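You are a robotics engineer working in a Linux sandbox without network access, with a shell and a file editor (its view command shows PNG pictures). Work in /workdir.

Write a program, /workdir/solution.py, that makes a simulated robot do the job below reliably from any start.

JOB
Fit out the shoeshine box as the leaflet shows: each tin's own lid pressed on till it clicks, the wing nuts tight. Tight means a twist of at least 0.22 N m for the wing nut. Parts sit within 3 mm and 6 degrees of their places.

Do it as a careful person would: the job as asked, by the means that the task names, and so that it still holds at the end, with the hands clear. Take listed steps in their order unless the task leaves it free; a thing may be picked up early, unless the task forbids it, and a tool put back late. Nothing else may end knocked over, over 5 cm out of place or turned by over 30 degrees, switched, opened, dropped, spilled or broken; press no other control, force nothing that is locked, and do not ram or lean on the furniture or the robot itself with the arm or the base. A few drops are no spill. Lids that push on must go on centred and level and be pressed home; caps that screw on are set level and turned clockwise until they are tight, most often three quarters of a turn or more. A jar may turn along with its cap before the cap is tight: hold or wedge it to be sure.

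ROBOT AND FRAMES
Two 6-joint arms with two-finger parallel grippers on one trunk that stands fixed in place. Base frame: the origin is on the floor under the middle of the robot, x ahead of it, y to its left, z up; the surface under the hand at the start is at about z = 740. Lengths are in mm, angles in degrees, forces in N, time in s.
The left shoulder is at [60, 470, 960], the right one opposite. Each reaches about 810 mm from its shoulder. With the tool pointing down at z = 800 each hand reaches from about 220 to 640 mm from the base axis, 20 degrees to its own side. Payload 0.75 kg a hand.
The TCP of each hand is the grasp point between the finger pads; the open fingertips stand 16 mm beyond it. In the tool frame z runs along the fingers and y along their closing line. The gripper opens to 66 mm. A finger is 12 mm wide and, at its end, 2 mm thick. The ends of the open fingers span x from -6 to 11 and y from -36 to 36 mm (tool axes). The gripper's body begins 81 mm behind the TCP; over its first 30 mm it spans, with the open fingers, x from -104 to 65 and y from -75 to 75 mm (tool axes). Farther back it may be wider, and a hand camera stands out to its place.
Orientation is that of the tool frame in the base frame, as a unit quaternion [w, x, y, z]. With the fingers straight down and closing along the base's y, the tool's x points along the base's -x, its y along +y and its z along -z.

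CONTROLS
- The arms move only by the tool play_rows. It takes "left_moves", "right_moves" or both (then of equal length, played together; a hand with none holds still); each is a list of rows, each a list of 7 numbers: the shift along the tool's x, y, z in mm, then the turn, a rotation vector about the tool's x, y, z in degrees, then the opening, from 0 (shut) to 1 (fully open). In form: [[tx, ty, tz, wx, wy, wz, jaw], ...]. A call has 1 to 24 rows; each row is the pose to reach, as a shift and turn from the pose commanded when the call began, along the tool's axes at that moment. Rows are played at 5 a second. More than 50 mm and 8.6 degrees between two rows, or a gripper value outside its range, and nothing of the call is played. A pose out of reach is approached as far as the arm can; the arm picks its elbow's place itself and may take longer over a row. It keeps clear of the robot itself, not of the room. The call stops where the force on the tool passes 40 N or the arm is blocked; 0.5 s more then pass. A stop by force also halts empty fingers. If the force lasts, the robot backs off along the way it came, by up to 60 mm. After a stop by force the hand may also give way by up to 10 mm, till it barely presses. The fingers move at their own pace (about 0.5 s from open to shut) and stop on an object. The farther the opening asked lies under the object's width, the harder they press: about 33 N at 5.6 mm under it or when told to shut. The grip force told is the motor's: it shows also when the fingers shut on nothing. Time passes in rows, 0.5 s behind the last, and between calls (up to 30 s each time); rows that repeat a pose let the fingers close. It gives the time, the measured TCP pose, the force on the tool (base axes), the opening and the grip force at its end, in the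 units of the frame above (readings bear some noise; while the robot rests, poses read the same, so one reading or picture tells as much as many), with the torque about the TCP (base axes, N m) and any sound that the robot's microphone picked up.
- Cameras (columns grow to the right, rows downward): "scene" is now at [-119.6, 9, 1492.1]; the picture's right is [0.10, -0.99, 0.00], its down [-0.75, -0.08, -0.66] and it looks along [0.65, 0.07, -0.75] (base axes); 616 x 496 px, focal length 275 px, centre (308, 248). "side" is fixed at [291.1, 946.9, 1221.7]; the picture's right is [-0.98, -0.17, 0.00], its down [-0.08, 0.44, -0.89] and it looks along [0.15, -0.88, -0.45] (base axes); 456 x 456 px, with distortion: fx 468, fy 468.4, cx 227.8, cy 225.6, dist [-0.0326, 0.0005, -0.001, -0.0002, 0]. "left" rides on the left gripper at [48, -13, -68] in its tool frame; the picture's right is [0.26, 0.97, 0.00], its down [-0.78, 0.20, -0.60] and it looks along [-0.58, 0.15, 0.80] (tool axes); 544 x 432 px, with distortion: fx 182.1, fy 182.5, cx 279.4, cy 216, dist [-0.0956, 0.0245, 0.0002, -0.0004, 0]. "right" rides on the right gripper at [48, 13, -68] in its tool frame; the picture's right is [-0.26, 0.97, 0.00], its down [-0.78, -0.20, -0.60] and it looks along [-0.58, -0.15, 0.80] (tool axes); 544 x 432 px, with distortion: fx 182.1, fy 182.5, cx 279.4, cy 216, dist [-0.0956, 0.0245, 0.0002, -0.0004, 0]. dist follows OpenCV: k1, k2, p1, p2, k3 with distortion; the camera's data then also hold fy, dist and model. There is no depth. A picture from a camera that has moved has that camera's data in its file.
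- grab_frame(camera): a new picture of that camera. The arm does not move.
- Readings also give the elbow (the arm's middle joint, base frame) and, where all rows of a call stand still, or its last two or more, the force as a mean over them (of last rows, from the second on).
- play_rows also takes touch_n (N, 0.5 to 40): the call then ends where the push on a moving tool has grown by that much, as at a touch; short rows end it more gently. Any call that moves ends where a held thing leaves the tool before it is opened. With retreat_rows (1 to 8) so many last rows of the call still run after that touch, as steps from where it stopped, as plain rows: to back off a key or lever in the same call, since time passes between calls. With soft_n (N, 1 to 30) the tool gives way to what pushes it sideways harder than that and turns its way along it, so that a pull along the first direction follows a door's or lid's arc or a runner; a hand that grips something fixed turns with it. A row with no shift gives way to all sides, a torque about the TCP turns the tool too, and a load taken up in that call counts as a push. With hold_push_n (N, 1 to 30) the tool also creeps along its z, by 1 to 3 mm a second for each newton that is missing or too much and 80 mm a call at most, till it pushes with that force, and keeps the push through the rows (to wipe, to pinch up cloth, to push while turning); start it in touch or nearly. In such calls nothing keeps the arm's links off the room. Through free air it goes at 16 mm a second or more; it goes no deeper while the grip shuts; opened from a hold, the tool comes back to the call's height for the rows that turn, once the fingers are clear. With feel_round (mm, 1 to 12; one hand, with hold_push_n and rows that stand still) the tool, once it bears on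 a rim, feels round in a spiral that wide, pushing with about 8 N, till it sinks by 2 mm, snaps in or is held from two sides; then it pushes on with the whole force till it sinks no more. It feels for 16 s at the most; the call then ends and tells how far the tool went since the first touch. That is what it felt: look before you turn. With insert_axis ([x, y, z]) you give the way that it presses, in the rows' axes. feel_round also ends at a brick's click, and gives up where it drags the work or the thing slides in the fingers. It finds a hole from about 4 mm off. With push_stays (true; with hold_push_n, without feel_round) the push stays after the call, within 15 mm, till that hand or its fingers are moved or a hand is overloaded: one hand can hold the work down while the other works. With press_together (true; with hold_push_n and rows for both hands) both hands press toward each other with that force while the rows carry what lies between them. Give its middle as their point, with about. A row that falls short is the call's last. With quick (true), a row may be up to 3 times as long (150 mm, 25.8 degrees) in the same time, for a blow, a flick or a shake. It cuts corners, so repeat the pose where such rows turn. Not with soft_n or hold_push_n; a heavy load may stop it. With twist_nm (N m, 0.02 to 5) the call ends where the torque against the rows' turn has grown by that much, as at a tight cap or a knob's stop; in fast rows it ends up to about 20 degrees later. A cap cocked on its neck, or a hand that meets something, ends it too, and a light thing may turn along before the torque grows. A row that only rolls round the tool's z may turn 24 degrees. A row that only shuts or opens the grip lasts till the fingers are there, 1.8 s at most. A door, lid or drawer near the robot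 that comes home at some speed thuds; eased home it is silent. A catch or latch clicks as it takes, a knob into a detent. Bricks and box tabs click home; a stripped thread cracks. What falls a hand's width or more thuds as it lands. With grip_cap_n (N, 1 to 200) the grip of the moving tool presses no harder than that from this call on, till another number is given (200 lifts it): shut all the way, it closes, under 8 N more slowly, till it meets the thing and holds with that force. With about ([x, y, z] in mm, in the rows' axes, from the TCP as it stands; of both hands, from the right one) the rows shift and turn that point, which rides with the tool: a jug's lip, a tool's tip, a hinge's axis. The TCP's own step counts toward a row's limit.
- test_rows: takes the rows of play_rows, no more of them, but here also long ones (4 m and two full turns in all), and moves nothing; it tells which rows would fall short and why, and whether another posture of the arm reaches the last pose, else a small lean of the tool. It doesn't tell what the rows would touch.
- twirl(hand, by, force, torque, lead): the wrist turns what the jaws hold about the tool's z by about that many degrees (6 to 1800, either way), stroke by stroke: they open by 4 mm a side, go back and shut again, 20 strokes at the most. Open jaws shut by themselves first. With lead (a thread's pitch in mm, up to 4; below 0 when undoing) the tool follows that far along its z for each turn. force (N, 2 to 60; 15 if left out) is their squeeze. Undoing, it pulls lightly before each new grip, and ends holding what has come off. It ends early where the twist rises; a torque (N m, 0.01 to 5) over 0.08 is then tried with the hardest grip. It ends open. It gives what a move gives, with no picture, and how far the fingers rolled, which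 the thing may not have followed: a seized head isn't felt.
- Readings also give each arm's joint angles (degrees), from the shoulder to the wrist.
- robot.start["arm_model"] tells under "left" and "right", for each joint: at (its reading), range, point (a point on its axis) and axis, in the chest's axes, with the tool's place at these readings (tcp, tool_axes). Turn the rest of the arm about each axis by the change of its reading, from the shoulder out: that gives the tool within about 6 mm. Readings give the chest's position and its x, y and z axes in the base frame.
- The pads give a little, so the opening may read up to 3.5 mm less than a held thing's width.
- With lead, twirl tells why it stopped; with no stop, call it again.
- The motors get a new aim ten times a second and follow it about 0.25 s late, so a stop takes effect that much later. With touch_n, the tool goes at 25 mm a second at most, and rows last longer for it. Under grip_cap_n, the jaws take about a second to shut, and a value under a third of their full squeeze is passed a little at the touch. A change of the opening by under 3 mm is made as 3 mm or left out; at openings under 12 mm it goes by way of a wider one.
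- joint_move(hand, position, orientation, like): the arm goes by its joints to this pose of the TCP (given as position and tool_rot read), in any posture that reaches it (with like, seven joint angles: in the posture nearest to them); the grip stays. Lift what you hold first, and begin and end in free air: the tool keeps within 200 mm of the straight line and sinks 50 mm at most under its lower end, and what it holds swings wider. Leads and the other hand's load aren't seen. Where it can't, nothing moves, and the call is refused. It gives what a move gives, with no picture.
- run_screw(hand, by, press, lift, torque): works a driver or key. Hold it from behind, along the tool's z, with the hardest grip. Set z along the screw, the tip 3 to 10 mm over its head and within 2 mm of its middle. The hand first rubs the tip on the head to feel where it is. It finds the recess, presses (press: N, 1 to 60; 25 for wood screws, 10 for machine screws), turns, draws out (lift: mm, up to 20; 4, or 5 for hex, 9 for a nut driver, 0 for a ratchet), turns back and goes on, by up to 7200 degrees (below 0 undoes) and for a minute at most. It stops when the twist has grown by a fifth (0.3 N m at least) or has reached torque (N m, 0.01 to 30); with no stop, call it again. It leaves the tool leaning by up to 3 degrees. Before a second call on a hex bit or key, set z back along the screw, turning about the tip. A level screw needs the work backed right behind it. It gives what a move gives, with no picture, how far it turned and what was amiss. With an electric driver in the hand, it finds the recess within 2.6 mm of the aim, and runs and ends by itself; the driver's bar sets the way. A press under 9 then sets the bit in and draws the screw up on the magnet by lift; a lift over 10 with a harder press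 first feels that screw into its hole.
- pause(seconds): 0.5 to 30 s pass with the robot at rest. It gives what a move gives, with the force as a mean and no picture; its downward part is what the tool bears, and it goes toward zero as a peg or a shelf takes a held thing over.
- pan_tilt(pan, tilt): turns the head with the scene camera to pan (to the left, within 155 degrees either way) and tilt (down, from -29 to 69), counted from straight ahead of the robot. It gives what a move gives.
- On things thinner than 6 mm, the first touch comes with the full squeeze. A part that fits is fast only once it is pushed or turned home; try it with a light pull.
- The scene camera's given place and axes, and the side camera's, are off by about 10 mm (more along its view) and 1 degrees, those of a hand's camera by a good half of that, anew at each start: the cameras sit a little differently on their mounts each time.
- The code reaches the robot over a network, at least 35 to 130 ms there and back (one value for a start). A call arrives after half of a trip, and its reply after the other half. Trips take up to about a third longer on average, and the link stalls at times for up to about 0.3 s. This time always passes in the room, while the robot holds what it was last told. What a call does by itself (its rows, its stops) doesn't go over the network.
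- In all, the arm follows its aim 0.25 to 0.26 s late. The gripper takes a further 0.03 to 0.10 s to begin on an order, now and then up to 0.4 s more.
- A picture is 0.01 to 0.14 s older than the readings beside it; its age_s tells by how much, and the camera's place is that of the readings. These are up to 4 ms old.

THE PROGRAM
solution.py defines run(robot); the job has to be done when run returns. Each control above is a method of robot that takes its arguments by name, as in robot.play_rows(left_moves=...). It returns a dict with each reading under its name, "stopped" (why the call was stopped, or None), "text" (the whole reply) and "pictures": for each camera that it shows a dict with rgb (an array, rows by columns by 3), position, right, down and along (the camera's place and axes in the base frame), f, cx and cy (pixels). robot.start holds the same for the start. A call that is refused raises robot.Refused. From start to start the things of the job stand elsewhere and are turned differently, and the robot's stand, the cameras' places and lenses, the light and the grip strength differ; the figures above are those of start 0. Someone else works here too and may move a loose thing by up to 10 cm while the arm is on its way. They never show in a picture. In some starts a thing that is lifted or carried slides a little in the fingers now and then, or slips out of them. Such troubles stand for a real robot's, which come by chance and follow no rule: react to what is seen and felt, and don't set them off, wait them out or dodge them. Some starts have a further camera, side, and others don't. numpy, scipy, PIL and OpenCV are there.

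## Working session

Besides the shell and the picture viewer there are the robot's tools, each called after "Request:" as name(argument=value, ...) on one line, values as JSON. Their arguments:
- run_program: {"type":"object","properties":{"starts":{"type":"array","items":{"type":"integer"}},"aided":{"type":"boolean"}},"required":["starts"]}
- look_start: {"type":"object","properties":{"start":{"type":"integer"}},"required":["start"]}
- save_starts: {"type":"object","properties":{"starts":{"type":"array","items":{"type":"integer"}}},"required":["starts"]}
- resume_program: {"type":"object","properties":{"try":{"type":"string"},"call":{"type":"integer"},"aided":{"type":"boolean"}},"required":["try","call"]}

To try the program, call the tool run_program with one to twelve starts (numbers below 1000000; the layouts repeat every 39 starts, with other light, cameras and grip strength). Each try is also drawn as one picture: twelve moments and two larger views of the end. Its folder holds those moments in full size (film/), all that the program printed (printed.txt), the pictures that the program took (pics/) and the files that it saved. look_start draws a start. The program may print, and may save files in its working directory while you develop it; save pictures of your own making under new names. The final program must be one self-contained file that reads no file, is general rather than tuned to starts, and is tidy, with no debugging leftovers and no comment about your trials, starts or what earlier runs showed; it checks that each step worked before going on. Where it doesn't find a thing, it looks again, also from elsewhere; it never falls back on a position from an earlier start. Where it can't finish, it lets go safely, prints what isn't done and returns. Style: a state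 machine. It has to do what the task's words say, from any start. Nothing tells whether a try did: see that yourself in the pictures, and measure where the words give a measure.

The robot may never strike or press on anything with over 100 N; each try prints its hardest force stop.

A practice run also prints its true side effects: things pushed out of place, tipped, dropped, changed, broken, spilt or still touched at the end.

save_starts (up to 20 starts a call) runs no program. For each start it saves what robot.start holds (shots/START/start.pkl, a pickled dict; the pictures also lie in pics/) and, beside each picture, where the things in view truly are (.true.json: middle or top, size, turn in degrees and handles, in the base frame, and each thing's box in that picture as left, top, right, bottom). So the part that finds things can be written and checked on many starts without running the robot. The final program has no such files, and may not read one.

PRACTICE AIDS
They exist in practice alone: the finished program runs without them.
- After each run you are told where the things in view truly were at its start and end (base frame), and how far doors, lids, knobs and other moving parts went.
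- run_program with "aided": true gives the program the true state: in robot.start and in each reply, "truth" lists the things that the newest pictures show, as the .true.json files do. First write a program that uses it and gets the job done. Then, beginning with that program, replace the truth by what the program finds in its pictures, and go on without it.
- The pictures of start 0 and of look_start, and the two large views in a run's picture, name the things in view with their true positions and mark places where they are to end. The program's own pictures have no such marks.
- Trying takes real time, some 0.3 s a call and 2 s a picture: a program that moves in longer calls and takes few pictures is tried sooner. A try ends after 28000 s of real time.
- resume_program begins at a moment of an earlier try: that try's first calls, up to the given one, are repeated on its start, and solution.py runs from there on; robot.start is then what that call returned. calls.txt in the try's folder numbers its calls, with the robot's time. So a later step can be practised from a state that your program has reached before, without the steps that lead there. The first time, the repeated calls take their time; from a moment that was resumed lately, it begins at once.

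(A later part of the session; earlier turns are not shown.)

View /workdir/tmp/m0.png

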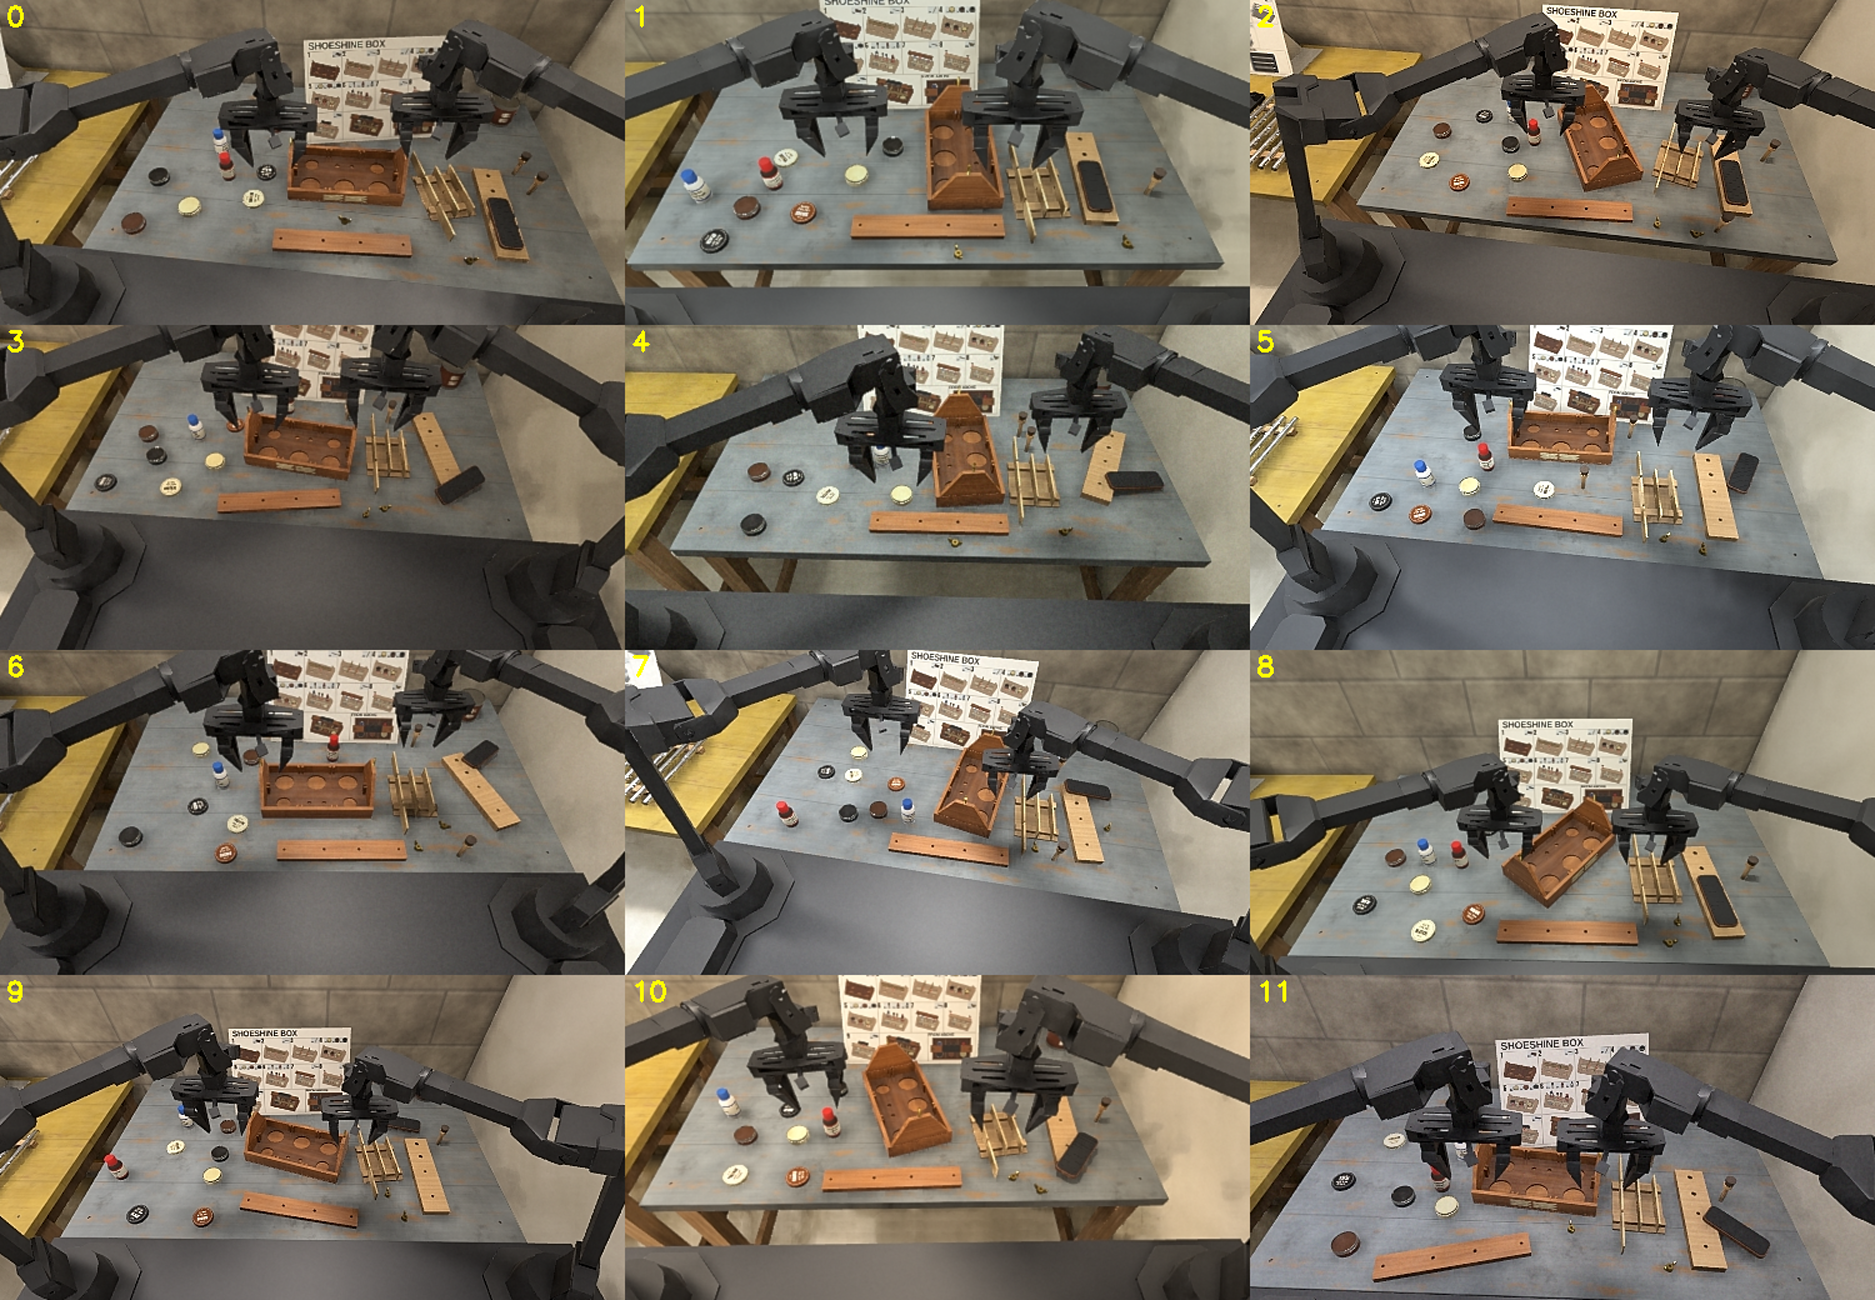

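View /workdir/tmp/m12.png

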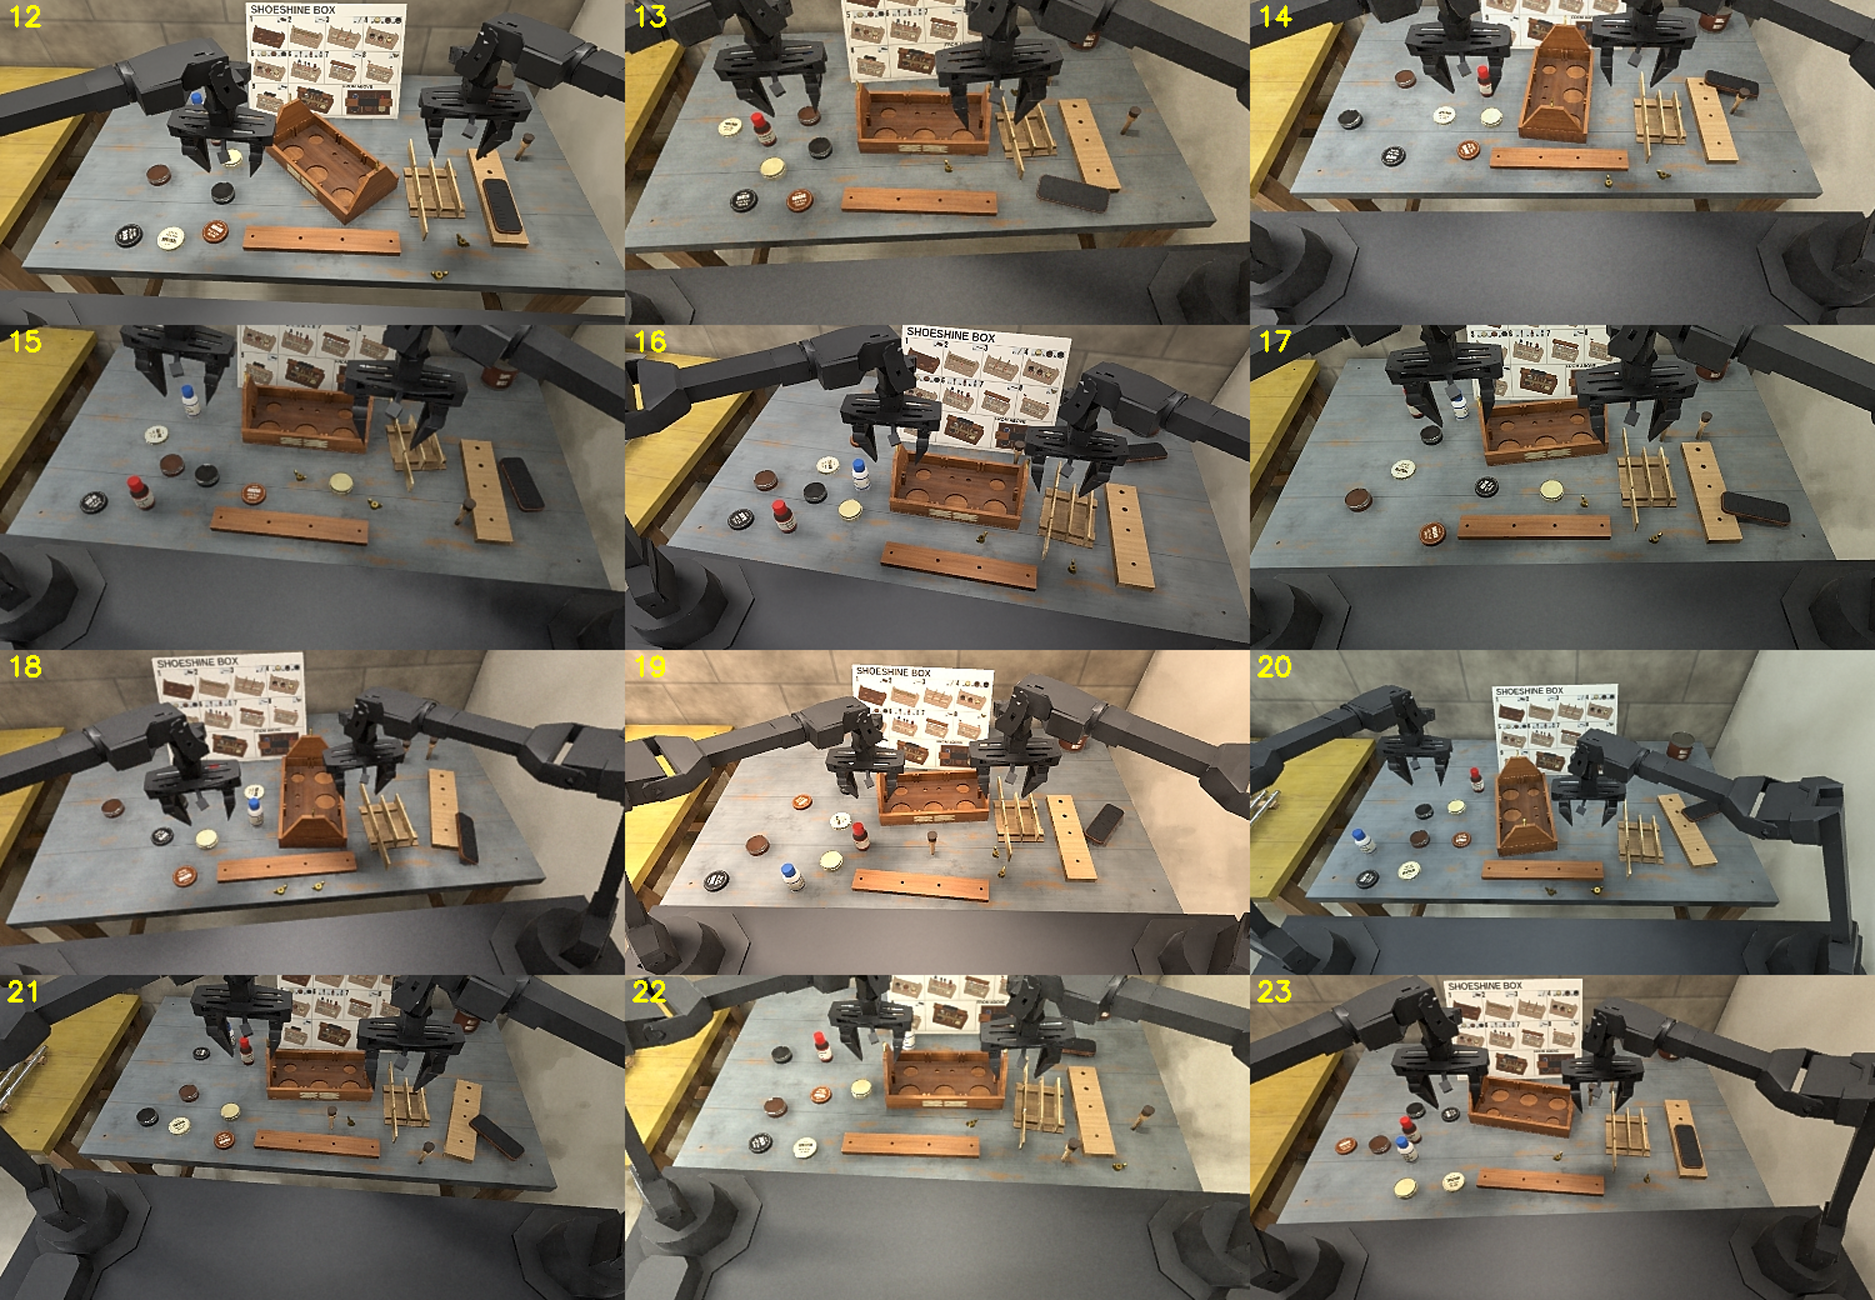

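```bash
cd /workdir; cat > tmp/t.py <<'E'
import json,glob,pickle,collections
import numpy as np
by=collections.defaultdict(list)
for i in range(39):
    things={}
    for f in glob.glob(f'shots/{i}/pics/*.true.json'):
        for t in json.load(open(f))['things']:
            things[(t['name'],tuple(t['centre']))]=t
    for k,t in things.items(): by[t['name']].append((i,t))
for n,l in by.items():
    c=np.array([t['centre'] for i,t in l])
    print(n,len(l),'min',c.min(0),'max',c.max(0),'sizes',set(tuple(t['size']) for i,t in l),'tilts',sorted(set(t['tilt'] for i,t in l)), set(k for i,t in l for k in t))
for n in ['shoeshine box','rubber-topped foot pad','footrest bar','long divider']:
    print(n); print('; '.join(f"{i}:{[int(x) for x in t['centre']]} {t['yaw']:.0f} t{t['tilt']}"+(f" {t['foot_top_z']}" if 'pad' in n else '') for i,t in by[n]))
for i in range(0,39,3):
    s=pickle.load(open(f'shots/{i}/start.pkl','rb'))
    print(i,{c:(p['rgb'].shape[:2],p['f'],list(np.round(p['position']).astype(int).tolist())) for c,p in s['pictures'].items()}, s['chest position'], s['head pan, tilt'])
E
python3 tmp/t.py
```

```text
shoeshine box 39 min [447. -81. 815.] max [622. 119. 815.] sizes {(306.0, 172.0, 150.0)} tilts [0] {'foot_top_z', 'size', 'box', 'name', 'centre', 'tilt', 'yaw'}
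long divider 39 min [ 407. -276.  764.] max [ 570. -145.  764.] sizes {(282.0, 4.0, 36.0)} tilts [0] {'foot_top_z', 'size', 'box', 'name', 'centre', 'tilt', 'yaw'}
short divider 78 min [ 409. -359.  764.] max [ 565. -186.  764.] sizes {(150.0, 4.0, 36.0)} tilts [0] {'foot_top_z', 'size', 'box', 'name', 'centre', 'tilt', 'yaw'}
small black polish tin 39 min [314.  92. 751.] max [701. 545. 751.] sizes {(55.0, 55.0, 22.0)} tilts [0] {'foot_top_z', 'size', 'box', 'name', 'centre', 'tilt', 'yaw'}
small brown polish tin 39 min [289. 187. 751.] max [686. 545. 751.] sizes {(55.0, 55.0, 22.0)} tilts [0] {'foot_top_z', 'size', 'box', 'name', 'centre', 'tilt', 'yaw'}
small neutral polish tin 39 min [298. -23. 751.] max [645. 486. 751.] sizes {(55.0, 55.0, 22.0)} tilts [0] {'foot_top_z', 'size', 'box', 'name', 'centre', 'tilt', 'yaw'}
blue-capped bottle 39 min [277.  72. 784.] max [775. 588. 784.] sizes {(38.0, 38.0, 89.0)} tilts [0] {'foot_top_z', 'size', 'box', 'name', 'centre', 'tilt', 'yaw'}
red-capped bottle 39 min [314. -70. 784.] max [688. 592. 784.] sizes {(38.0, 38.0, 89.0)} tilts [0] {'foot_top_z', 'size', 'box', 'name', 'centre', 'tilt', 'yaw'}
round dauber 78 min [ 269. -562.  782.] max [768.  22. 782.] sizes {(26.0, 26.0, 84.0)} tilts [0] {'foot_top_z', 'size', 'box', 'name', 'centre', 'tilt', 'yaw'}
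footrest bar 39 min [277. -80. 748.] max [405. 226. 748.] sizes {(332.0, 54.0, 16.0)} tilts [0] {'foot_top_z', 'size', 'box', 'name', 'centre', 'tilt', 'yaw'}
rubber-topped foot pad 39 min [ 263. -538.  752.] max [ 720. -184.  760.] sizes {(150.0, 56.0, 25.0)} tilts [0, 5, 6, 8, 21, 25, 26, 29] {'foot_top_z', 'size', 'box', 'name', 'centre', 'tilt', 'yaw'}
black tin lid 39 min [272. 177. 745.] max [711. 597. 745.] sizes {(58.0, 58.0, 10.0)} tilts [0] {'foot_top_z', 'size', 'box', 'name', 'centre', 'tilt', 'yaw'}
brown tin lid 39 min [266. 149. 745.] max [720. 581. 745.] sizes {(58.0, 58.0, 10.0)} tilts [0] {'foot_top_z', 'size', 'box', 'name', 'centre', 'tilt', 'yaw'}
neutral tin lid 39 min [269.  79. 745.] max [693. 504. 745.] sizes {(58.0, 58.0, 10.0)} tilts [0] {'foot_top_z', 'size', 'box', 'name', 'centre', 'tilt', 'yaw'}
shoeshine box
0:[513, -46, 815] -88 t0; 1:[559, -81, 815] -178 t0; 2:[565, -16, 815] 22 t0; 3:[477, 56, 815] -97 t0; 4:[619, -62, 815] 5 t0; 5:[605, 85, 815] -89 t0; 6:[470, -17, 815] 90 t0; 7:[524, -21, 815] -11 t0; 8:[527, 35, 815] -40 t0; 9:[529, 47, 815] 73 t0; 10:[622, 68, 815] 18 t0; 11:[523, 55, 815] -96 t0; 12:[571, -12, 815] -138 t0; 13:[567, -14, 815] -94 t0; 14:[573, -3, 815] -6 t0; 15:[610, 72, 815] -91 t0; 16:[492, 50, 815] -90 t0; 17:[592, 46, 815] -83 t0; 18:[561, -80, 815] -5 t0; 19:[568, 25, 815] -86 t0; 20:[568, 119, 815] -171 t0; 21:[591, 45, 815] -87 t0; 22:[514, 28, 815] -88 t0; 23:[578, 71, 815] 77 t0; 24:[569, -9, 815] 74 t0; 25:[562, -10, 815] 108 t0; 26:[505, -20, 815] -90 t0; 27:[528, -31, 815] -90 t0; 28:[510, 42, 815] -125 t0; 29:[447, 59, 815] -88 t0; 30:[499, -33, 815] -89 t0; 31:[559, 45, 815] -109 t0; 32:[561, 23, 815] -91 t0; 33:[601, 76, 815] -92 t0; 34:[505, 3, 815] -123 t0; 35:[534, 30, 815] -86 t0; 36:[470, -5, 815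] -80 t0; 37:[538, 30, 815] -176 t0; 38:[524, 9, 815] 12 t0
rubber-topped foot pad
0:[395, -450, 760] 0 t0 [748.0, 773.0]; 1:[458, -391, 760] -3 t0 [748.0, 773.0]; 2:[462, -400, 760] 0 t0 [748.0, 773.0]; 3:[371, -400, 758] 124 t21 [728.0, 789.0]; 4:[546, -509, 756] -84 t5 [736.0, 776.0]; 5:[520, -443, 753] 153 t0 [740.0, 765.0]; 6:[622, -538, 756] -49 t5 [737.0, 775.0]; 7:[583, -376, 759] -86 t8 [736.0, 783.0]; 8:[374, -360, 760] 3 t0 [748.0, 773.0]; 9:[659, -309, 753] -105 t0 [740.0, 765.0]; 10:[439, -375, 760] 141 t0 [748.0, 773.0]; 11:[383, -412, 756] 50 t6 [736.0, 777.0]; 12:[454, -403, 760] -1 t0 [748.0, 773.0]; 13:[345, -328, 753] 70 t26 [729.0, 776.0]; 14:[605, -484, 756] 74 t5 [737.0, 776.0]; 15:[458, -436, 753] 9 t0 [740.0, 765.0]; 16:[710, -412, 753] -72 t0 [740.0, 765.0]; 17:[339, -428, 756] -103 t5 [737.0, 775.0]; 18:[395, -461, 754] 165 t29 [729.0, 778.0]; 19:[477, -456, 753] -41 t0 [740.0, 765.0]; 20:[579, -454, 756] 116 t5 [737.0, 776.0]; 21:[399, -441, 756] -137 t5 [737.0, 776.0]; 22:[668, -329, 753] 81 t0 [740.0, 765.0]; 23:[404, -391, 760] -5 t0 [748.0, 773.0]; 24:[491, -386, 760] -1 t0 [748.0, 773.0]; 25:[448, -382, 760] 0 t0 [748.0, 773.0]; 26:[458, -391, 760] 4 t0 [748.0, 773.0]; 27:[653, -396, 753] 80 t0 [740.0, 765.0]; 28:[395, -350, 760] 0 t0 [748.0, 773.0]; 29:[371, -445, 753] 11 t0 [740.0, 765.0]; 30:[345, -437, 760] 1 t0 [748.0, 773.0]; 31:[263, -310, 753] 94 t0 [740.0, 765.0]; 32:[598, -480, 752] -9 t25 [729.0, 776.0]; 33:[720, -361, 753] 112 t0 [740.0, 765.0]; 34:[639, -374, 752] 98 t25 [729.0, 776.0]; 35:[399, -433, 753] -5 t0 [740.0, 765.0]; 36:[395, -400, 760] 0 t0 [748.0, 773.0]; 37:[514, -473, 753] 45 t0 [740.0, 765.0]; 38:[453, -184, 753] -171 t0 [740.0, 765.0]
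footrest bar
0:[301, -47, 748] 93 t0; 1:[355, 0, 748] -90 t0; 2:[326, 41, 748] -86 t0; 3:[288, 101, 748] -82 t0; 4:[405, 0, 748] -90 t0; 5:[312, 65, 748] -91 t0; 6:[277, -80, 748] -89 t0; 7:[297, 34, 748] -89 t0; 8:[286, 16, 748] -90 t0; 9:[308, 37, 748] 80 t0; 10:[381, 88, 748] -88 t0; 11:[301, 226, 748] 103 t0; 12:[355, 0, 748] -90 t0; 13:[345, 5, 748] -95 t0; 14:[359, -3, 748] -91 t0; 15:[297, 81, 748] -91 t0; 16:[285, 21, 748] -90 t0; 17:[306, 64, 748] -91 t0; 18:[355, 0, 748] -90 t0; 19:[281, 48, 748] -94 t0; 20:[355, 50, 748] -90 t0; 21:[346, 37, 748] -91 t0; 22:[306, 102, 748] -89 t0; 23:[311, 25, 748] -97 t0; 24:[377, -17, 748] -88 t0; 25:[324, -17, 748] -88 t0; 26:[365, 5, 748] -87 t0; 27:[319, -23, 748] -94 t0; 28:[292, 54, 748] -93 t0; 29:[293, 31, 748] -84 t0; 30:[341, -49, 748] -95 t0; 31:[305, 126, 748] -85 t0; 32:[355, 0, 748] -90 t0; 33:[328, 27, 748] -90 t0; 34:[293, 38, 748] -87 t0; 35:[310, 46, 748] -91 t0; 36:[285, -14, 748] -92 t0; 37:[323, 71, 748] -89 t0; 38:[297, -73, 748] -94 t0
long divider
0:[472, -276, 764] 15 t0; 1:[454, -217, 764] 3 t0; 2:[541, -222, 764] -15 t0; 3:[471, -162, 764] 1 t0; 4:[545, -203, 764] -3 t0; 5:[407, -150, 764] 2 t0; 6:[468, -256, 764] -1 t0; 7:[455, -170, 764] 0 t0; 8:[451, -178, 764] -1 t0; 9:[483, -171, 764] 6 t0; 10:[523, -145, 764] 7 t0; 11:[461, -152, 764] -3 t0; 12:[505, -220, 764] 0 t0; 13:[533, -218, 764] 2 t0; 14:[488, -224, 764] -3 t0; 15:[552, -159, 764] 9 t0; 16:[473, -178, 764] -8 t0; 17:[434, -158, 764] 0 t0; 18:[462, -232, 764] 3 t0; 19:[495, -176, 764] 0 t0; 20:[466, -193, 764] -5 t0; 21:[505, -170, 764] 0 t0; 22:[449, -181, 764] -6 t0; 23:[472, -189, 764] -7 t0; 24:[532, -226, 764] 2 t0; 25:[505, -220, 764] 0 t0; 26:[488, -216, 764] -3 t0; 27:[447, -236, 764] 1 t0; 28:[455, -170, 764] 0 t0; 29:[455, -170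, 764] 0 t0; 30:[508, -257, 764] 7 t0; 31:[450, -179, 764] -1 t0; 32:[462, -227, 764] 3 t0; 33:[433, -214, 764] 3 t0; 34:[491, -216, 764] -2 t0; 35:[522, -189, 764] 0 t0; 36:[451, -223, 764] -2 t0; 37:[570, -173, 764] -11 t0; 38:[458, -275, 764] 0 t0
0 {'scene': ((496, 616), 275.0, [-120, 9, 1492]), 'right': ((432, 544), 182.1, [265, -152, 1137]), 'left': ((432, 544), 182.1, [226, 80, 1124]), 'side': ((456, 456), 468.0, [291, 947, 1222])} [-0.0, -0.2, 959.9] [5.9, 49.0]
3 {'scene': ((496, 616), 246.7, [-130, 5, 1480]), 'right': ((432, 544), 182.1, [225, -83, 1154]), 'left': ((432, 544), 182.1, [218, 104, 1138]), 'side': ((456, 456), 478.5, [219, 1063, 1152])} [-0.2, 0.1, 960.0] [3.8, 57.6]
6 {'scene': ((496, 616), 256.5, [-128, 0, 1482]), 'right': ((432, 544), 182.1, [363, -219, 1074]), 'left': ((432, 544), 182.1, [227, 78, 1139]), 'side': ((456, 456), 593.1, [-226, 1179, 1404])} [0.1, 0.0, 960.1] [-0.1, 56.2]
9 {'scene': ((496, 616), 239.6, [-118, 2, 1493]), 'right': ((432, 544), 182.1, [290, -86, 1086]), 'left': ((432, 544), 182.1, [259, 164, 1145]), 'side': ((456, 456), 498.7, [-51, 897, 1260])} [0.0, -0.1, 959.9] [1.2, 48.4]
12 {'scene': ((496, 616), 319.2, [-118, 4, 1493]), 'right': ((432, 544), 182.1, [311, -201, 1101]), 'left': ((432, 544), 182.1, [270, 140, 1088]), 'side': ((456, 456), 458.8, [55, 790, 1263])} [-0.0, -0.1, 960.2] [2.4, 48.1]
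15 {'scene': ((496, 616), 314.4, [-128, 8, 1482]), 'right': ((432, 544), 182.1, [233, -53, 1126]), 'left': ((432, 544), 182.1, [297, 223, 1124]), 'side': ((456, 456), 432.5, [113, 911, 1322])} [-0.0, 0.1, 960.1] [5.7, 55.8]
18 {'scene': ((496, 616), 290.0, [-121, -8, 1490]), 'right': ((432, 544), 182.1, [338, -145, 1037]), 'left': ((432, 544), 182.1, [276, 129, 1067]), 'side': ((456, 456), 486.5, [287, 957, 1145])} [-0.0, 0.0, 959.8] [-5.1, 50.2]
21 {'scene': ((496, 616), 254.3, [-130, 7, 1480]), 'right': ((432, 544), 182.1, [225, -81, 1138]), 'left': ((432, 544), 182.1, [269, 146, 1154]), 'side': ((456, 456), 462.9, [85, 881, 1340])} [-0.0, 0.1, 960.0] [4.9, 57.6]
24 {'scene': ((496, 616), 290.6, [-116, 4, 1498]), 'right': ((432, 544), 182.1, [281, -116, 1118]), 'left': ((432, 544), 182.1, [343, 209, 1074]), 'side': ((456, 456), 593.1, [61, 1265, 1374])} [0.1, -0.2, 960.0] [2.7, 45.5]
27 {'scene': ((496, 616), 264.6, [-128, -2, 1482]), 'right': ((432, 544), 182.1, [366, -228, 1092]), 'left': ((432, 544), 182.1, [291, 88, 1110]), 'side': ((456, 456), 462.3, [197, 860, 1250])} [-0.1, -0.0, 960.0] [-1.7, 55.9]
30 {'scene': ((496, 616), 319.3, [-130, -3, 1480]), 'right': ((432, 544), 182.1, [271, -141, 1092]), 'left': ((432, 544), 182.1, [214, 112, 1146]), 'side': ((456, 456), 392.8, [655, 925, 1133])} [-0.0, 0.0, 960.0] [-2.3, 57.5]
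33 {'scene': ((496, 616), 260.7, [-127, 7, 1483]), 'right': ((432, 544), 182.1, [229, -69, 1118]), 'left': ((432, 544), 182.1, [348, 236, 1061]), 'side': ((456, 456), 498.6, [20, 954, 1226])} [-0.1, 0.1, 960.1] [5.2, 55.0]
36 {'scene': ((496, 616), 253.4, [-127, 3, 1482]), 'right': ((432, 544), 182.1, [308, -206, 1131]), 'left': ((432, 544), 182.1, [298, 56, 1068]), 'side': ((456, 456), 462.8, [236, 888, 1197])} [0.0, 0.1, 960.2] [1.9, 55.5]
```

Request:
look_start(start=13)

```text
clock: 0.0
left_position: [363.0, 206.1, 1029.2]
left_tool_rot: [-0.005, 0.001, 1.0, 0.005]
left_wrist_force: [-0.4, 0.4, 0.1]
left_wrist_torque: [0.0, -0.03, -0.02]
left_gripper_width: 65.9
left_grip_force: 0.0
left_joint angles: [41.0, 8.9, 0.0, 84.5, 0.0, 87.5, 40.8]
left_elbow: [139.7, 401.1, 1247.2]
right_position: [270.3, -101.2, 1080.0]
right_tool_rot: [-0.004, -0.003, 1.0, -0.006]
right_wrist_force: [-0.8, -0.7, 0.5]
right_wrist_torque: [-0.07, -0.02, 0.0]
right_gripper_width: 65.9
right_grip_force: 0.0
right_joint angles: [60.3, 14.0, 0.0, 67.7, 0.1, 99.1, 60.0]
right_elbow: [125.0, -357.0, 1236.9]
chest position: [-0.1, -0.1, 960.1]
chest axes: [[1.0, 0.0, 0.0], [0.0, 1.0, 0.0], [0.0, 0.0, 1.0]]
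head pan, tilt: [-1.5, 53.3]
pictures: runs/003_start13/pics/000_scene.png, runs/003_start13/pics/000_right.png, runs/003_start13/pics/000_left.png, runs/003_start13/pics/000_side.png
```

View /workdir/runs/003_start13/pics/000_scene.png

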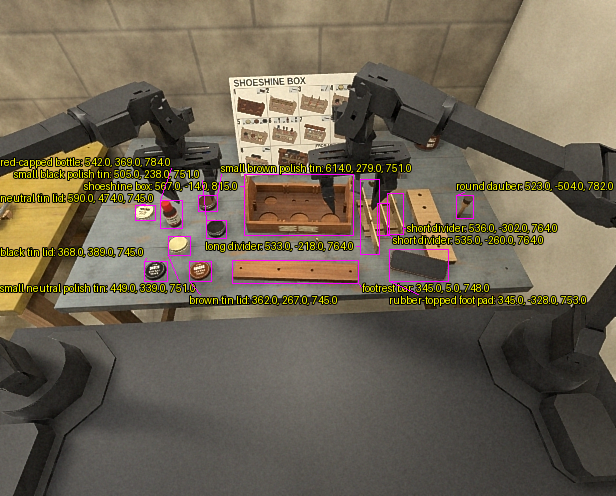

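```bash
cd /workdir; cat > solution.py <<'E'
import numpy as np, pickle, time
from scipy.spatial.transform import Rotation as Rot

def quat(q): return Rot.from_quat([q[1],q[2],q[3],q[0]]).as_matrix()
DOWN=np.diag([-1.,1,-1])
def rz(a): return Rot.from_euler('z',a,degrees=True).as_matrix()
def ry(a): return Rot.from_euler('y',a,degrees=True).as_matrix()
class A:
    def __init__(s,robot,h):
        s.r=robot; s.h=h; s.p=np.array(robot.start[h+'_position']); s.R=quat(robot.start[h+'_tool_rot']); s.jaw=1
    def go(s,p,R,jaw=None,**kw):
        if jaw is not None: s.jaw=jaw
        p=np.array(p,float)
        d=s.R.T@(p-s.p); w=Rot.from_matrix(s.R.T@R).as_rotvec(degrees=True)
        n=int(max(1,np.ceil(np.linalg.norm(d)/40),np.ceil(np.linalg.norm(w)/8)))
        rows=[[*(d*k/n),*(w*k/n),s.jaw] for k in range(1,n+1)]
        t=time.time()
        o=s.r.play_rows(**{s.h+'_moves':[[float(x) for x in r] for r in rows]},**kw)
        s.p=p; s.R=R
        print('go',s.h,p,'real',time.time()-t,'read',o[s.h+'_position'],Rot.from_matrix(quat(o[s.h+'_tool_rot'])@R.T).as_rotvec(degrees=True).round(2),o['stopped'],list(o['pictures']))
        return o
def run(robot):
    print(robot.start.get('truth'))
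    L=A(robot,'left'); Rr=A(robot,'right')
    o=L.go([300,450,1050],DOWN)
    print(o['text'])
    print(o.keys())
    for y in (60,-40,-140):
        for x,z in((600,960),(600,880)):
            o=Rr.go([x+10 if z>900 else x,y,z+30],ry(-15)@DOWN)
            t=time.time()
            o=robot.grab_frame(camera='right')
            print(time.time()-t)
    print(o['text'])
    print(robot.test_rows(right_moves=[[-300,0,0,0,0,0,1]])['text'])
    o=Rr.go([300,-450,1050],DOWN)
    o=robot.grab_frame(camera='scene')
    o=robot.pan_tilt(pan=0,tilt=40)
    print(o['text'])
E
```

```text
(no output)
```

Request:
run_program(starts=[0], aided=true)

```text
start 0: the program ran to its end; ended at 15 s after 17 calls; force stops 0; side effects: none; picture: runs/004_start0/film.png
truly, at the start (base frame, mm): shoeshine box middle [513.0, -46.0, 815.0], turned -88.0 degrees; long divider middle [472.0, -276.0, 764.0], turned 15.0 degrees; short divider middle [482.0, -317.0, 764.0], turned 15.0 degrees; short divider middle [493.0, -358.0, 764.0], turned 15.0 degrees; small black polish tin middle [451.0, 471.0, 751.0], turned -126.0 degrees; small brown polish tin middle [297.0, 475.0, 751.0], turned 114.0 degrees; small neutral polish tin middle [361.0, 353.0, 751.0], turned -101.0 degrees; blue-capped bottle middle [574.0, 324.0, 784.0], turned -12.0 degrees; red-capped bottle middle [484.0, 281.0, 784.0], turned 180.0 degrees; round dauber middle [517.0, -557.0, 782.0], turned 79.0 degrees; round dauber middle [588.0, -537.0, 782.0], turned -123.0 degrees; footrest bar middle [301.0, -47.0, 748.0], turned 93.0 degrees; rubber-topped foot pad middle [395.0, -450.0, 760.0], turned 0.0 degrees; black tin lid middle [508.0, 177.0, 745.0], turned 87.0 degrees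; brown tin lid middle [707.0, 187.0, 745.0], turned 31.0 degrees; neutral tin lid middle [410.0, 194.0, 745.0], turned -174.0 degrees
truly, at the end (base frame, mm): shoeshine box middle [513.0, -46.0, 815.0], turned -88.0 degrees; long divider middle [472.0, -276.0, 764.0], turned 15.0 degrees; short divider middle [482.0, -317.0, 764.0], turned 15.0 degrees; short divider middle [493.0, -358.0, 764.0], turned 15.0 degrees; small black polish tin middle [451.0, 471.0, 751.0], turned -126.0 degrees; small brown polish tin middle [297.0, 475.0, 751.0], turned 114.0 degrees; small neutral polish tin middle [361.0, 353.0, 751.0], turned -101.0 degrees; blue-capped bottle middle [574.0, 324.0, 784.0], turned -12.0 degrees; red-capped bottle middle [484.0, 281.0, 784.0], turned 180.0 degrees; round dauber middle [517.0, -557.0, 782.0], turned 79.0 degrees; round dauber middle [588.0, -537.0, 782.0], turned -123.0 degrees; footrest bar middle [301.0, -47.0, 748.0], turned 93.0 degrees; rubber-topped foot pad middle [395.0, -450.0, 760.0], turned 0.0 degrees; black tin lid middle [508.0, 177.0, 745.0], turned 87.0 degrees; brown tin lid middle [707.0, 187.0, 745.0], turned 31.0 degrees; neutral tin lid middle [410.0, 194.0, 745.0], turned -174.0 degrees
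0.0, 78.6, 0.1, 94.5, 50.2]
right_elbow: [122.9, -394.0, 1249.1]
left joints allow a turn about the tool's z of: [170.0, -170.0]
chest position: [-0.0, -0.2, 959.9]
chest axes: [[1.0, 0.0, 0.0], [0.0, 1.0, 0.0], [0.0, 0.0, 1.0]]
head pan, tilt: [5.9, 49.0]
dict_keys(['stopped', 'text', 'clock', 'left_position', 'left_tool_rot', 'left_wrist_force', 'left_wrist_torque', 'left_gripper_width', 'left_grip_force', 'left_joint angles', 'left_elbow', 'right_position', 'right_tool_rot', 'right_wrist_force', 'right_wrist_torque', 'right_gripper_width', 'right_grip_force', 'right_joint angles', 'right_elbow', "left joints allow a turn about the tool's z of", 'chest position', 'chest axes', 'head pan, tilt', 'truth', 'pictures'])
go right [610.  60. 990.] real 0.8676035404205322 read [439.1, -67.6, 1031.7] [-0.81  9.38  0.01] None []
0.5233511924743652
go right [600.  60. 910.] real 0.6097855567932129 read [419.3, -68.4, 944.8] [-1.62  9.73  0.02] None []
0.5636265277862549
go right [610. -40. 990.] real 0.6298360824584961 read [444.0, -166.6, 1025.5] [-0.68  9.38 -0.09] None []
0.3813495635986328
go right [600. -40. 910.] real 0.547565221786499 read [418.7, -167.7, 948.9] [-0.93  9.96 -0.01] None []
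0.3933994770050049
go right [ 610. -140.  990.] real 0.6187782287597656 read [440.9, -268.7, 1023.9] [-0.91 10.18 -0.12] None []
0.3920633792877197
go right [ 600. -140.  910.] real 0.5212705135345459 read [419.1, -268.4, 953.8] [-0.47  9.84  0.05] None []
0.4634575843811035
taken
right hand would fall short: row 1 (row 1: the arm is stretched; short by 109.0 mm and 0.0 degrees; no clear posture reaches the last pose from here)
go right [ 300. -450. 1050.] real 1.3038501739501953 read [142.3, -578.0, 1137.0] [1.03 8.38 0.34] None []
clock: 15.2
left_position: [299.0, 450.2, 1046.8]
left_tool_rot: [-0.004, -0.001, 1.0, -0.007]
left_wrist_force: [2.7, -0.7, 1.1]
left_wrist_torque: [0.03, 0.06, -0.01]
left_gripper_width: 66.0
left_grip_force: 0.1
left_joint angles: [4.1, -22.2, 0.0, 114.8, 0.8, 87.9, 4.1]
left_elbow: [1.9, 474.1, 1259.9]
right_position: [142.3, -578.2, 1137.6]
right_tool_rot: [-0.073, -0.003, 0.997, 0.009]
right_wrist_force: [-1.1, 2.4, -4.7]
right_wrist_torque: [-0.07, -0.15, 0.06]
right_gripper_width: 66.0
right_grip_force: 0.0
right_joint angles: [-45.1, -35.6, 0.0, 106.8, -5.8, 115.4, -47.6]
right_elbow: [-28.8, -381.2, 1239.0]
chest position: [-0.0, -0.2, 959.9]
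chest axes: [[1.0, 0.0, 0.0], [0.0, 1.0, 0.0], [0.0, 0.0, 1.0]]
head pan, tilt: [0.1, 40.1]
```

```bash
cd /workdir; ls runs/004_start0 runs/004_start0/*/ | head -60; cat runs/004_start0/calls.txt | head -5 | cut -c1-300; head -c 1500 runs/004_start0/printed.txt; cat > solution.py <<'E'
import numpy as np, pickle, time
from scipy.spatial.transform import Rotation as Rot

def quat(q): return Rot.from_quat([q[1],q[2],q[3],q[0]]).as_matrix()
DOWN=np.diag([-1.,1,-1])
def rz(a): return Rot.from_euler('z',a,degrees=True).as_matrix()
def ry(a): return Rot.from_euler('y',a,degrees=True).as_matrix()
SH={'left':np.array([60,470,960.]),'right':np.array([60,-470,960.])}
class A:
    def __init__(s,robot,h):
        s.r=robot; s.h=h; s.p=np.array(robot.start[h+'_position']); s.R=quat(robot.start[h+'_tool_rot']); s.jaw=1
    def go(s,p,R,jaw=None,**kw):
        if jaw is not None: s.jaw=jaw
        p=np.array(p,float)
        print('reach',np.linalg.norm(p-200*R[:,2]-SH[s.h]))
        d=s.R.T@(p-s.p); w=Rot.from_matrix(s.R.T@R).as_rotvec(degrees=True)
        n=int(max(1,np.ceil(np.linalg.norm(d)/40),np.ceil(np.linalg.norm(w)/8)))
        rows=[[*(d*k/n),*(w*k/n),s.jaw] for k in range(1,n+1)]
        t=time.time()
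        o=s.r.play_rows(**{s.h+'_moves':[[float(x) for x in r] for r in rows]},**kw)
        s.p=p; s.R=R
        print('go',s.h,p,'read',o[s.h+'_position'],Rot.from_matrix(quat(o[s.h+'_tool_rot'])@R.T).as_rotvec(degrees=True).round(2),o['stopped'],list(o['pictures']))
        return o
def run(robot):
    L=A(robot,'left'); Rr=A(robot,'right')
    o=L.go([300,450,1050],DOWN)
    Rr.go([450,-250,1050],rz(30)@ry(-30)@DOWN)
    for p,az,t in [((640,-170,1000),10,40),((640,-70,1000),20,45),((620,0,1000),25,55),((640,-170,940),10,35),((630,-70,950),20,40),((600,-10,950),25,45)]:
        Rr.go(p,rz(az)@ry(-t)@DOWN)
        o=robot.grab_frame(camera='right')
    Rr.go([450,-250,1050],rz(30)@ry(-30)@DOWN)
    o=Rr.go([300,-450,1050],DOWN)
    o=robot.grab_frame(camera='scene')
E
```

```text
runs/004_start0:
calls.txt
film
film.png
pics
printed.txt
solution.py

runs/004_start0/film/:
00_0s.png
01_0s.png
02_5s.png
03_5s.png
04_5s.png
05_11s.png
06_11s.png
07_14s.png
08_14s.png
09_14s.png
10_15s.png
11_15s.png

runs/004_start0/pics/:
000_left.json
000_left.png
000_right.json
000_right.png
000_scene.json
000_scene.png
000_side.json
000_side.png
003_right.json
003_right.png
006_right.json
006_right.png
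008_right.json
008_right.png
010_right.json
010_right.png
012_right.json
012_right.png
015_right.json
015_right.png
018_scene.json
018_scene.png
1 2.4 s play_rows
2 4.1 s play_rows
3 4.1 s grab_frame
4 5.5 s play_rows
5 5.5 s grab_frame
[{'name': 'shoeshine box', 'centre': [513.0, -46.0, 815.0], 'size': [306.0, 172.0, 150.0], 'yaw': -88.0, 'tilt': 0, 'foot_top_z': [740.0, 890.0]}, {'name': 'long divider', 'centre': [472.0, -276.0, 764.0], 'size': [282.0, 4.0, 36.0], 'yaw': 15.0, 'tilt': 0, 'foot_top_z': [746.0, 782.0]}, {'name': 'short divider', 'centre': [482.0, -317.0, 764.0], 'size': [150.0, 4.0, 36.0], 'yaw': 15.0, 'tilt': 0, 'foot_top_z': [746.0, 782.0]}, {'name': 'short divider', 'centre': [493.0, -358.0, 764.0], 'size': [150.0, 4.0, 36.0], 'yaw': 15.0, 'tilt': 0, 'foot_top_z': [746.0, 782.0]}, {'name': 'small black polish tin', 'centre': [451.0, 471.0, 751.0], 'size': [55.0, 55.0, 22.0], 'yaw': -126.0, 'tilt': 0, 'foot_top_z': [740.0, 762.0]}, {'name': 'small brown polish tin', 'centre': [297.0, 475.0, 751.0], 'size': [55.0, 55.0, 22.0], 'yaw': 114.0, 'tilt': 0, 'foot_top_z': [740.0, 762.0]}, {'name': 'small neutral polish tin', 'centre': [361.0, 353.0, 751.0], 'size': [55.0, 55.0, 22.0], 'yaw': -101.0, 'tilt': 0, 'foot_top_z': [740.0, 762.0]}, {'name': 'blue-capped bottle', 'centre': [574.0, 324.0, 784.0], 'size': [38.0, 38.0, 89.0], 'yaw': -12.0, 'tilt': 0, 'foot_top_z': [740.0, 829.0]}, {'name': 'red-capped bottle', 'centre': [484.0, 281.0, 784.0], 'size': [38.0, 38.0, 89.0], 'yaw': 180.0, 'tilt': 0, 'foot_top_z': [740.0, 829.0]}, {'name': 'round dauber', 'centre': [517.0, -557.0, 782.0], 'size': [26.0, 26.0, 84.0], 'yaw': 79.0, 'tilt': 0, 'foot_top_z': [740.0, 824.0]}, {'name': 'round dauber', 'ce
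```

Request:
run_program(starts=[0])

```text
start 0: the program ran to its end; ended at 17 s after 17 calls; force stops 0; side effects: none; picture: runs/005_start0/film.png
truly, at the start (base frame, mm): shoeshine box middle [513.0, -46.0, 815.0], turned -88.0 degrees; long divider middle [472.0, -276.0, 764.0], turned 15.0 degrees; short divider middle [482.0, -317.0, 764.0], turned 15.0 degrees; short divider middle [493.0, -358.0, 764.0], turned 15.0 degrees; small black polish tin middle [451.0, 471.0, 751.0], turned -126.0 degrees; small brown polish tin middle [297.0, 475.0, 751.0], turned 114.0 degrees; small neutral polish tin middle [361.0, 353.0, 751.0], turned -101.0 degrees; blue-capped bottle middle [574.0, 324.0, 784.0], turned -12.0 degrees; red-capped bottle middle [484.0, 281.0, 784.0], turned 180.0 degrees; round dauber middle [517.0, -557.0, 782.0], turned 79.0 degrees; round dauber middle [588.0, -537.0, 782.0], turned -123.0 degrees; footrest bar middle [301.0, -47.0, 748.0], turned 93.0 degrees; rubber-topped foot pad middle [395.0, -450.0, 760.0], turned 0.0 degrees; black tin lid middle [508.0, 177.0, 745.0], turned 87.0 degrees; brown tin lid middle [707.0, 187.0, 745.0], turned 31.0 degrees; neutral tin lid middle [410.0, 194.0, 745.0], turned -174.0 degrees
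truly, at the end (base frame, mm): shoeshine box middle [513.0, -46.0, 815.0], turned -88.0 degrees; long divider middle [472.0, -276.0, 764.0], turned 15.0 degrees; short divider middle [482.0, -317.0, 764.0], turned 15.0 degrees; short divider middle [493.0, -358.0, 764.0], turned 15.0 degrees; small black polish tin middle [451.0, 471.0, 751.0], turned -126.0 degrees; small brown polish tin middle [297.0, 475.0, 751.0], turned 114.0 degrees; small neutral polish tin middle [361.0, 353.0, 751.0], turned -101.0 degrees; blue-capped bottle middle [574.0, 324.0, 784.0], turned -12.0 degrees; red-capped bottle middle [484.0, 281.0, 784.0], turned 180.0 degrees; round dauber middle [517.0, -557.0, 782.0], turned 79.0 degrees; round dauber middle [588.0, -537.0, 782.0], turned -123.0 degrees; footrest bar middle [301.0, -47.0, 748.0], turned 93.0 degrees; rubber-topped foot pad middle [395.0, -450.0, 760.0], turned 0.0 degrees; black tin lid middle [508.0, 177.0, 745.0], turned 87.0 degrees; brown tin lid middle [707.0, 187.0, 745.0], turned 31.0 degrees; neutral tin lid middle [410.0, 194.0, 745.0], turned -174.0 degrees
reach 376.9615364994153
go left [ 300.  450. 1050.] read [300.1, 449.7, 1047.4] [-0.46  0.46  0.23] None []
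reach 436.1501267236473
go right [ 450. -250. 1050.] read [451.6, -248.8, 1044.4] [-0.21  0.81 -0.  ] None []
reach 565.6865634273349
go right [ 640. -170. 1000.] read [639.2, -171.3, 996.8] [0.13 0.7  0.21] None []
reach 597.0453289467528
go right [ 640.  -70. 1000.] read [639.0, -67.7, 996.6] [-0.01  0.73 -0.12] None []
reach 594.8909945437094
go right [ 620.    0. 1000.] read [614.8, 5.1, 999.8] [-0.03  0.6   0.32] None []
reach 563.2464987153681
go right [ 640. -170.  940.] read [641.8, -170.9, 922.4] [-0.41  1.11 -0.23] None []
reach 590.7987984027212
go right [630. -70. 950.] read [627.2, -69.2, 948.8] [-0.01  0.44  0.38] None []
reach 589.1186013230795
go right [600. -10. 950.] read [596.2, -8.0, 951.2] [0.03 0.71 0.21] None []
reach 436.1501267236473
go right [ 450. -250. 1050.] read [451.8, -247.1, 1046.4] [-0.01  0.37  0.13] None []
reach 376.9615364994153
go right [ 300. -450. 1050.] read [301.9, -449.4, 1048.9] [0.69 0.11 0.11] None []
```

```bash
cd /workdir; cat > tmp/l.py <<'E'
import cv2,glob,numpy as np,sys
fs=sorted(glob.glob('runs/005_start0/pics/*_right.png'))[1:]
ims=[cv2.rotate(cv2.imread(f),cv2.ROTATE_180) for f in fs]
cv2.imwrite('tmp/a.png',np.vstack([np.hstack(ims[:3]),np.hstack(ims[3:6])]))
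E
python3 tmp/l.py
```

```text
(no output)
```

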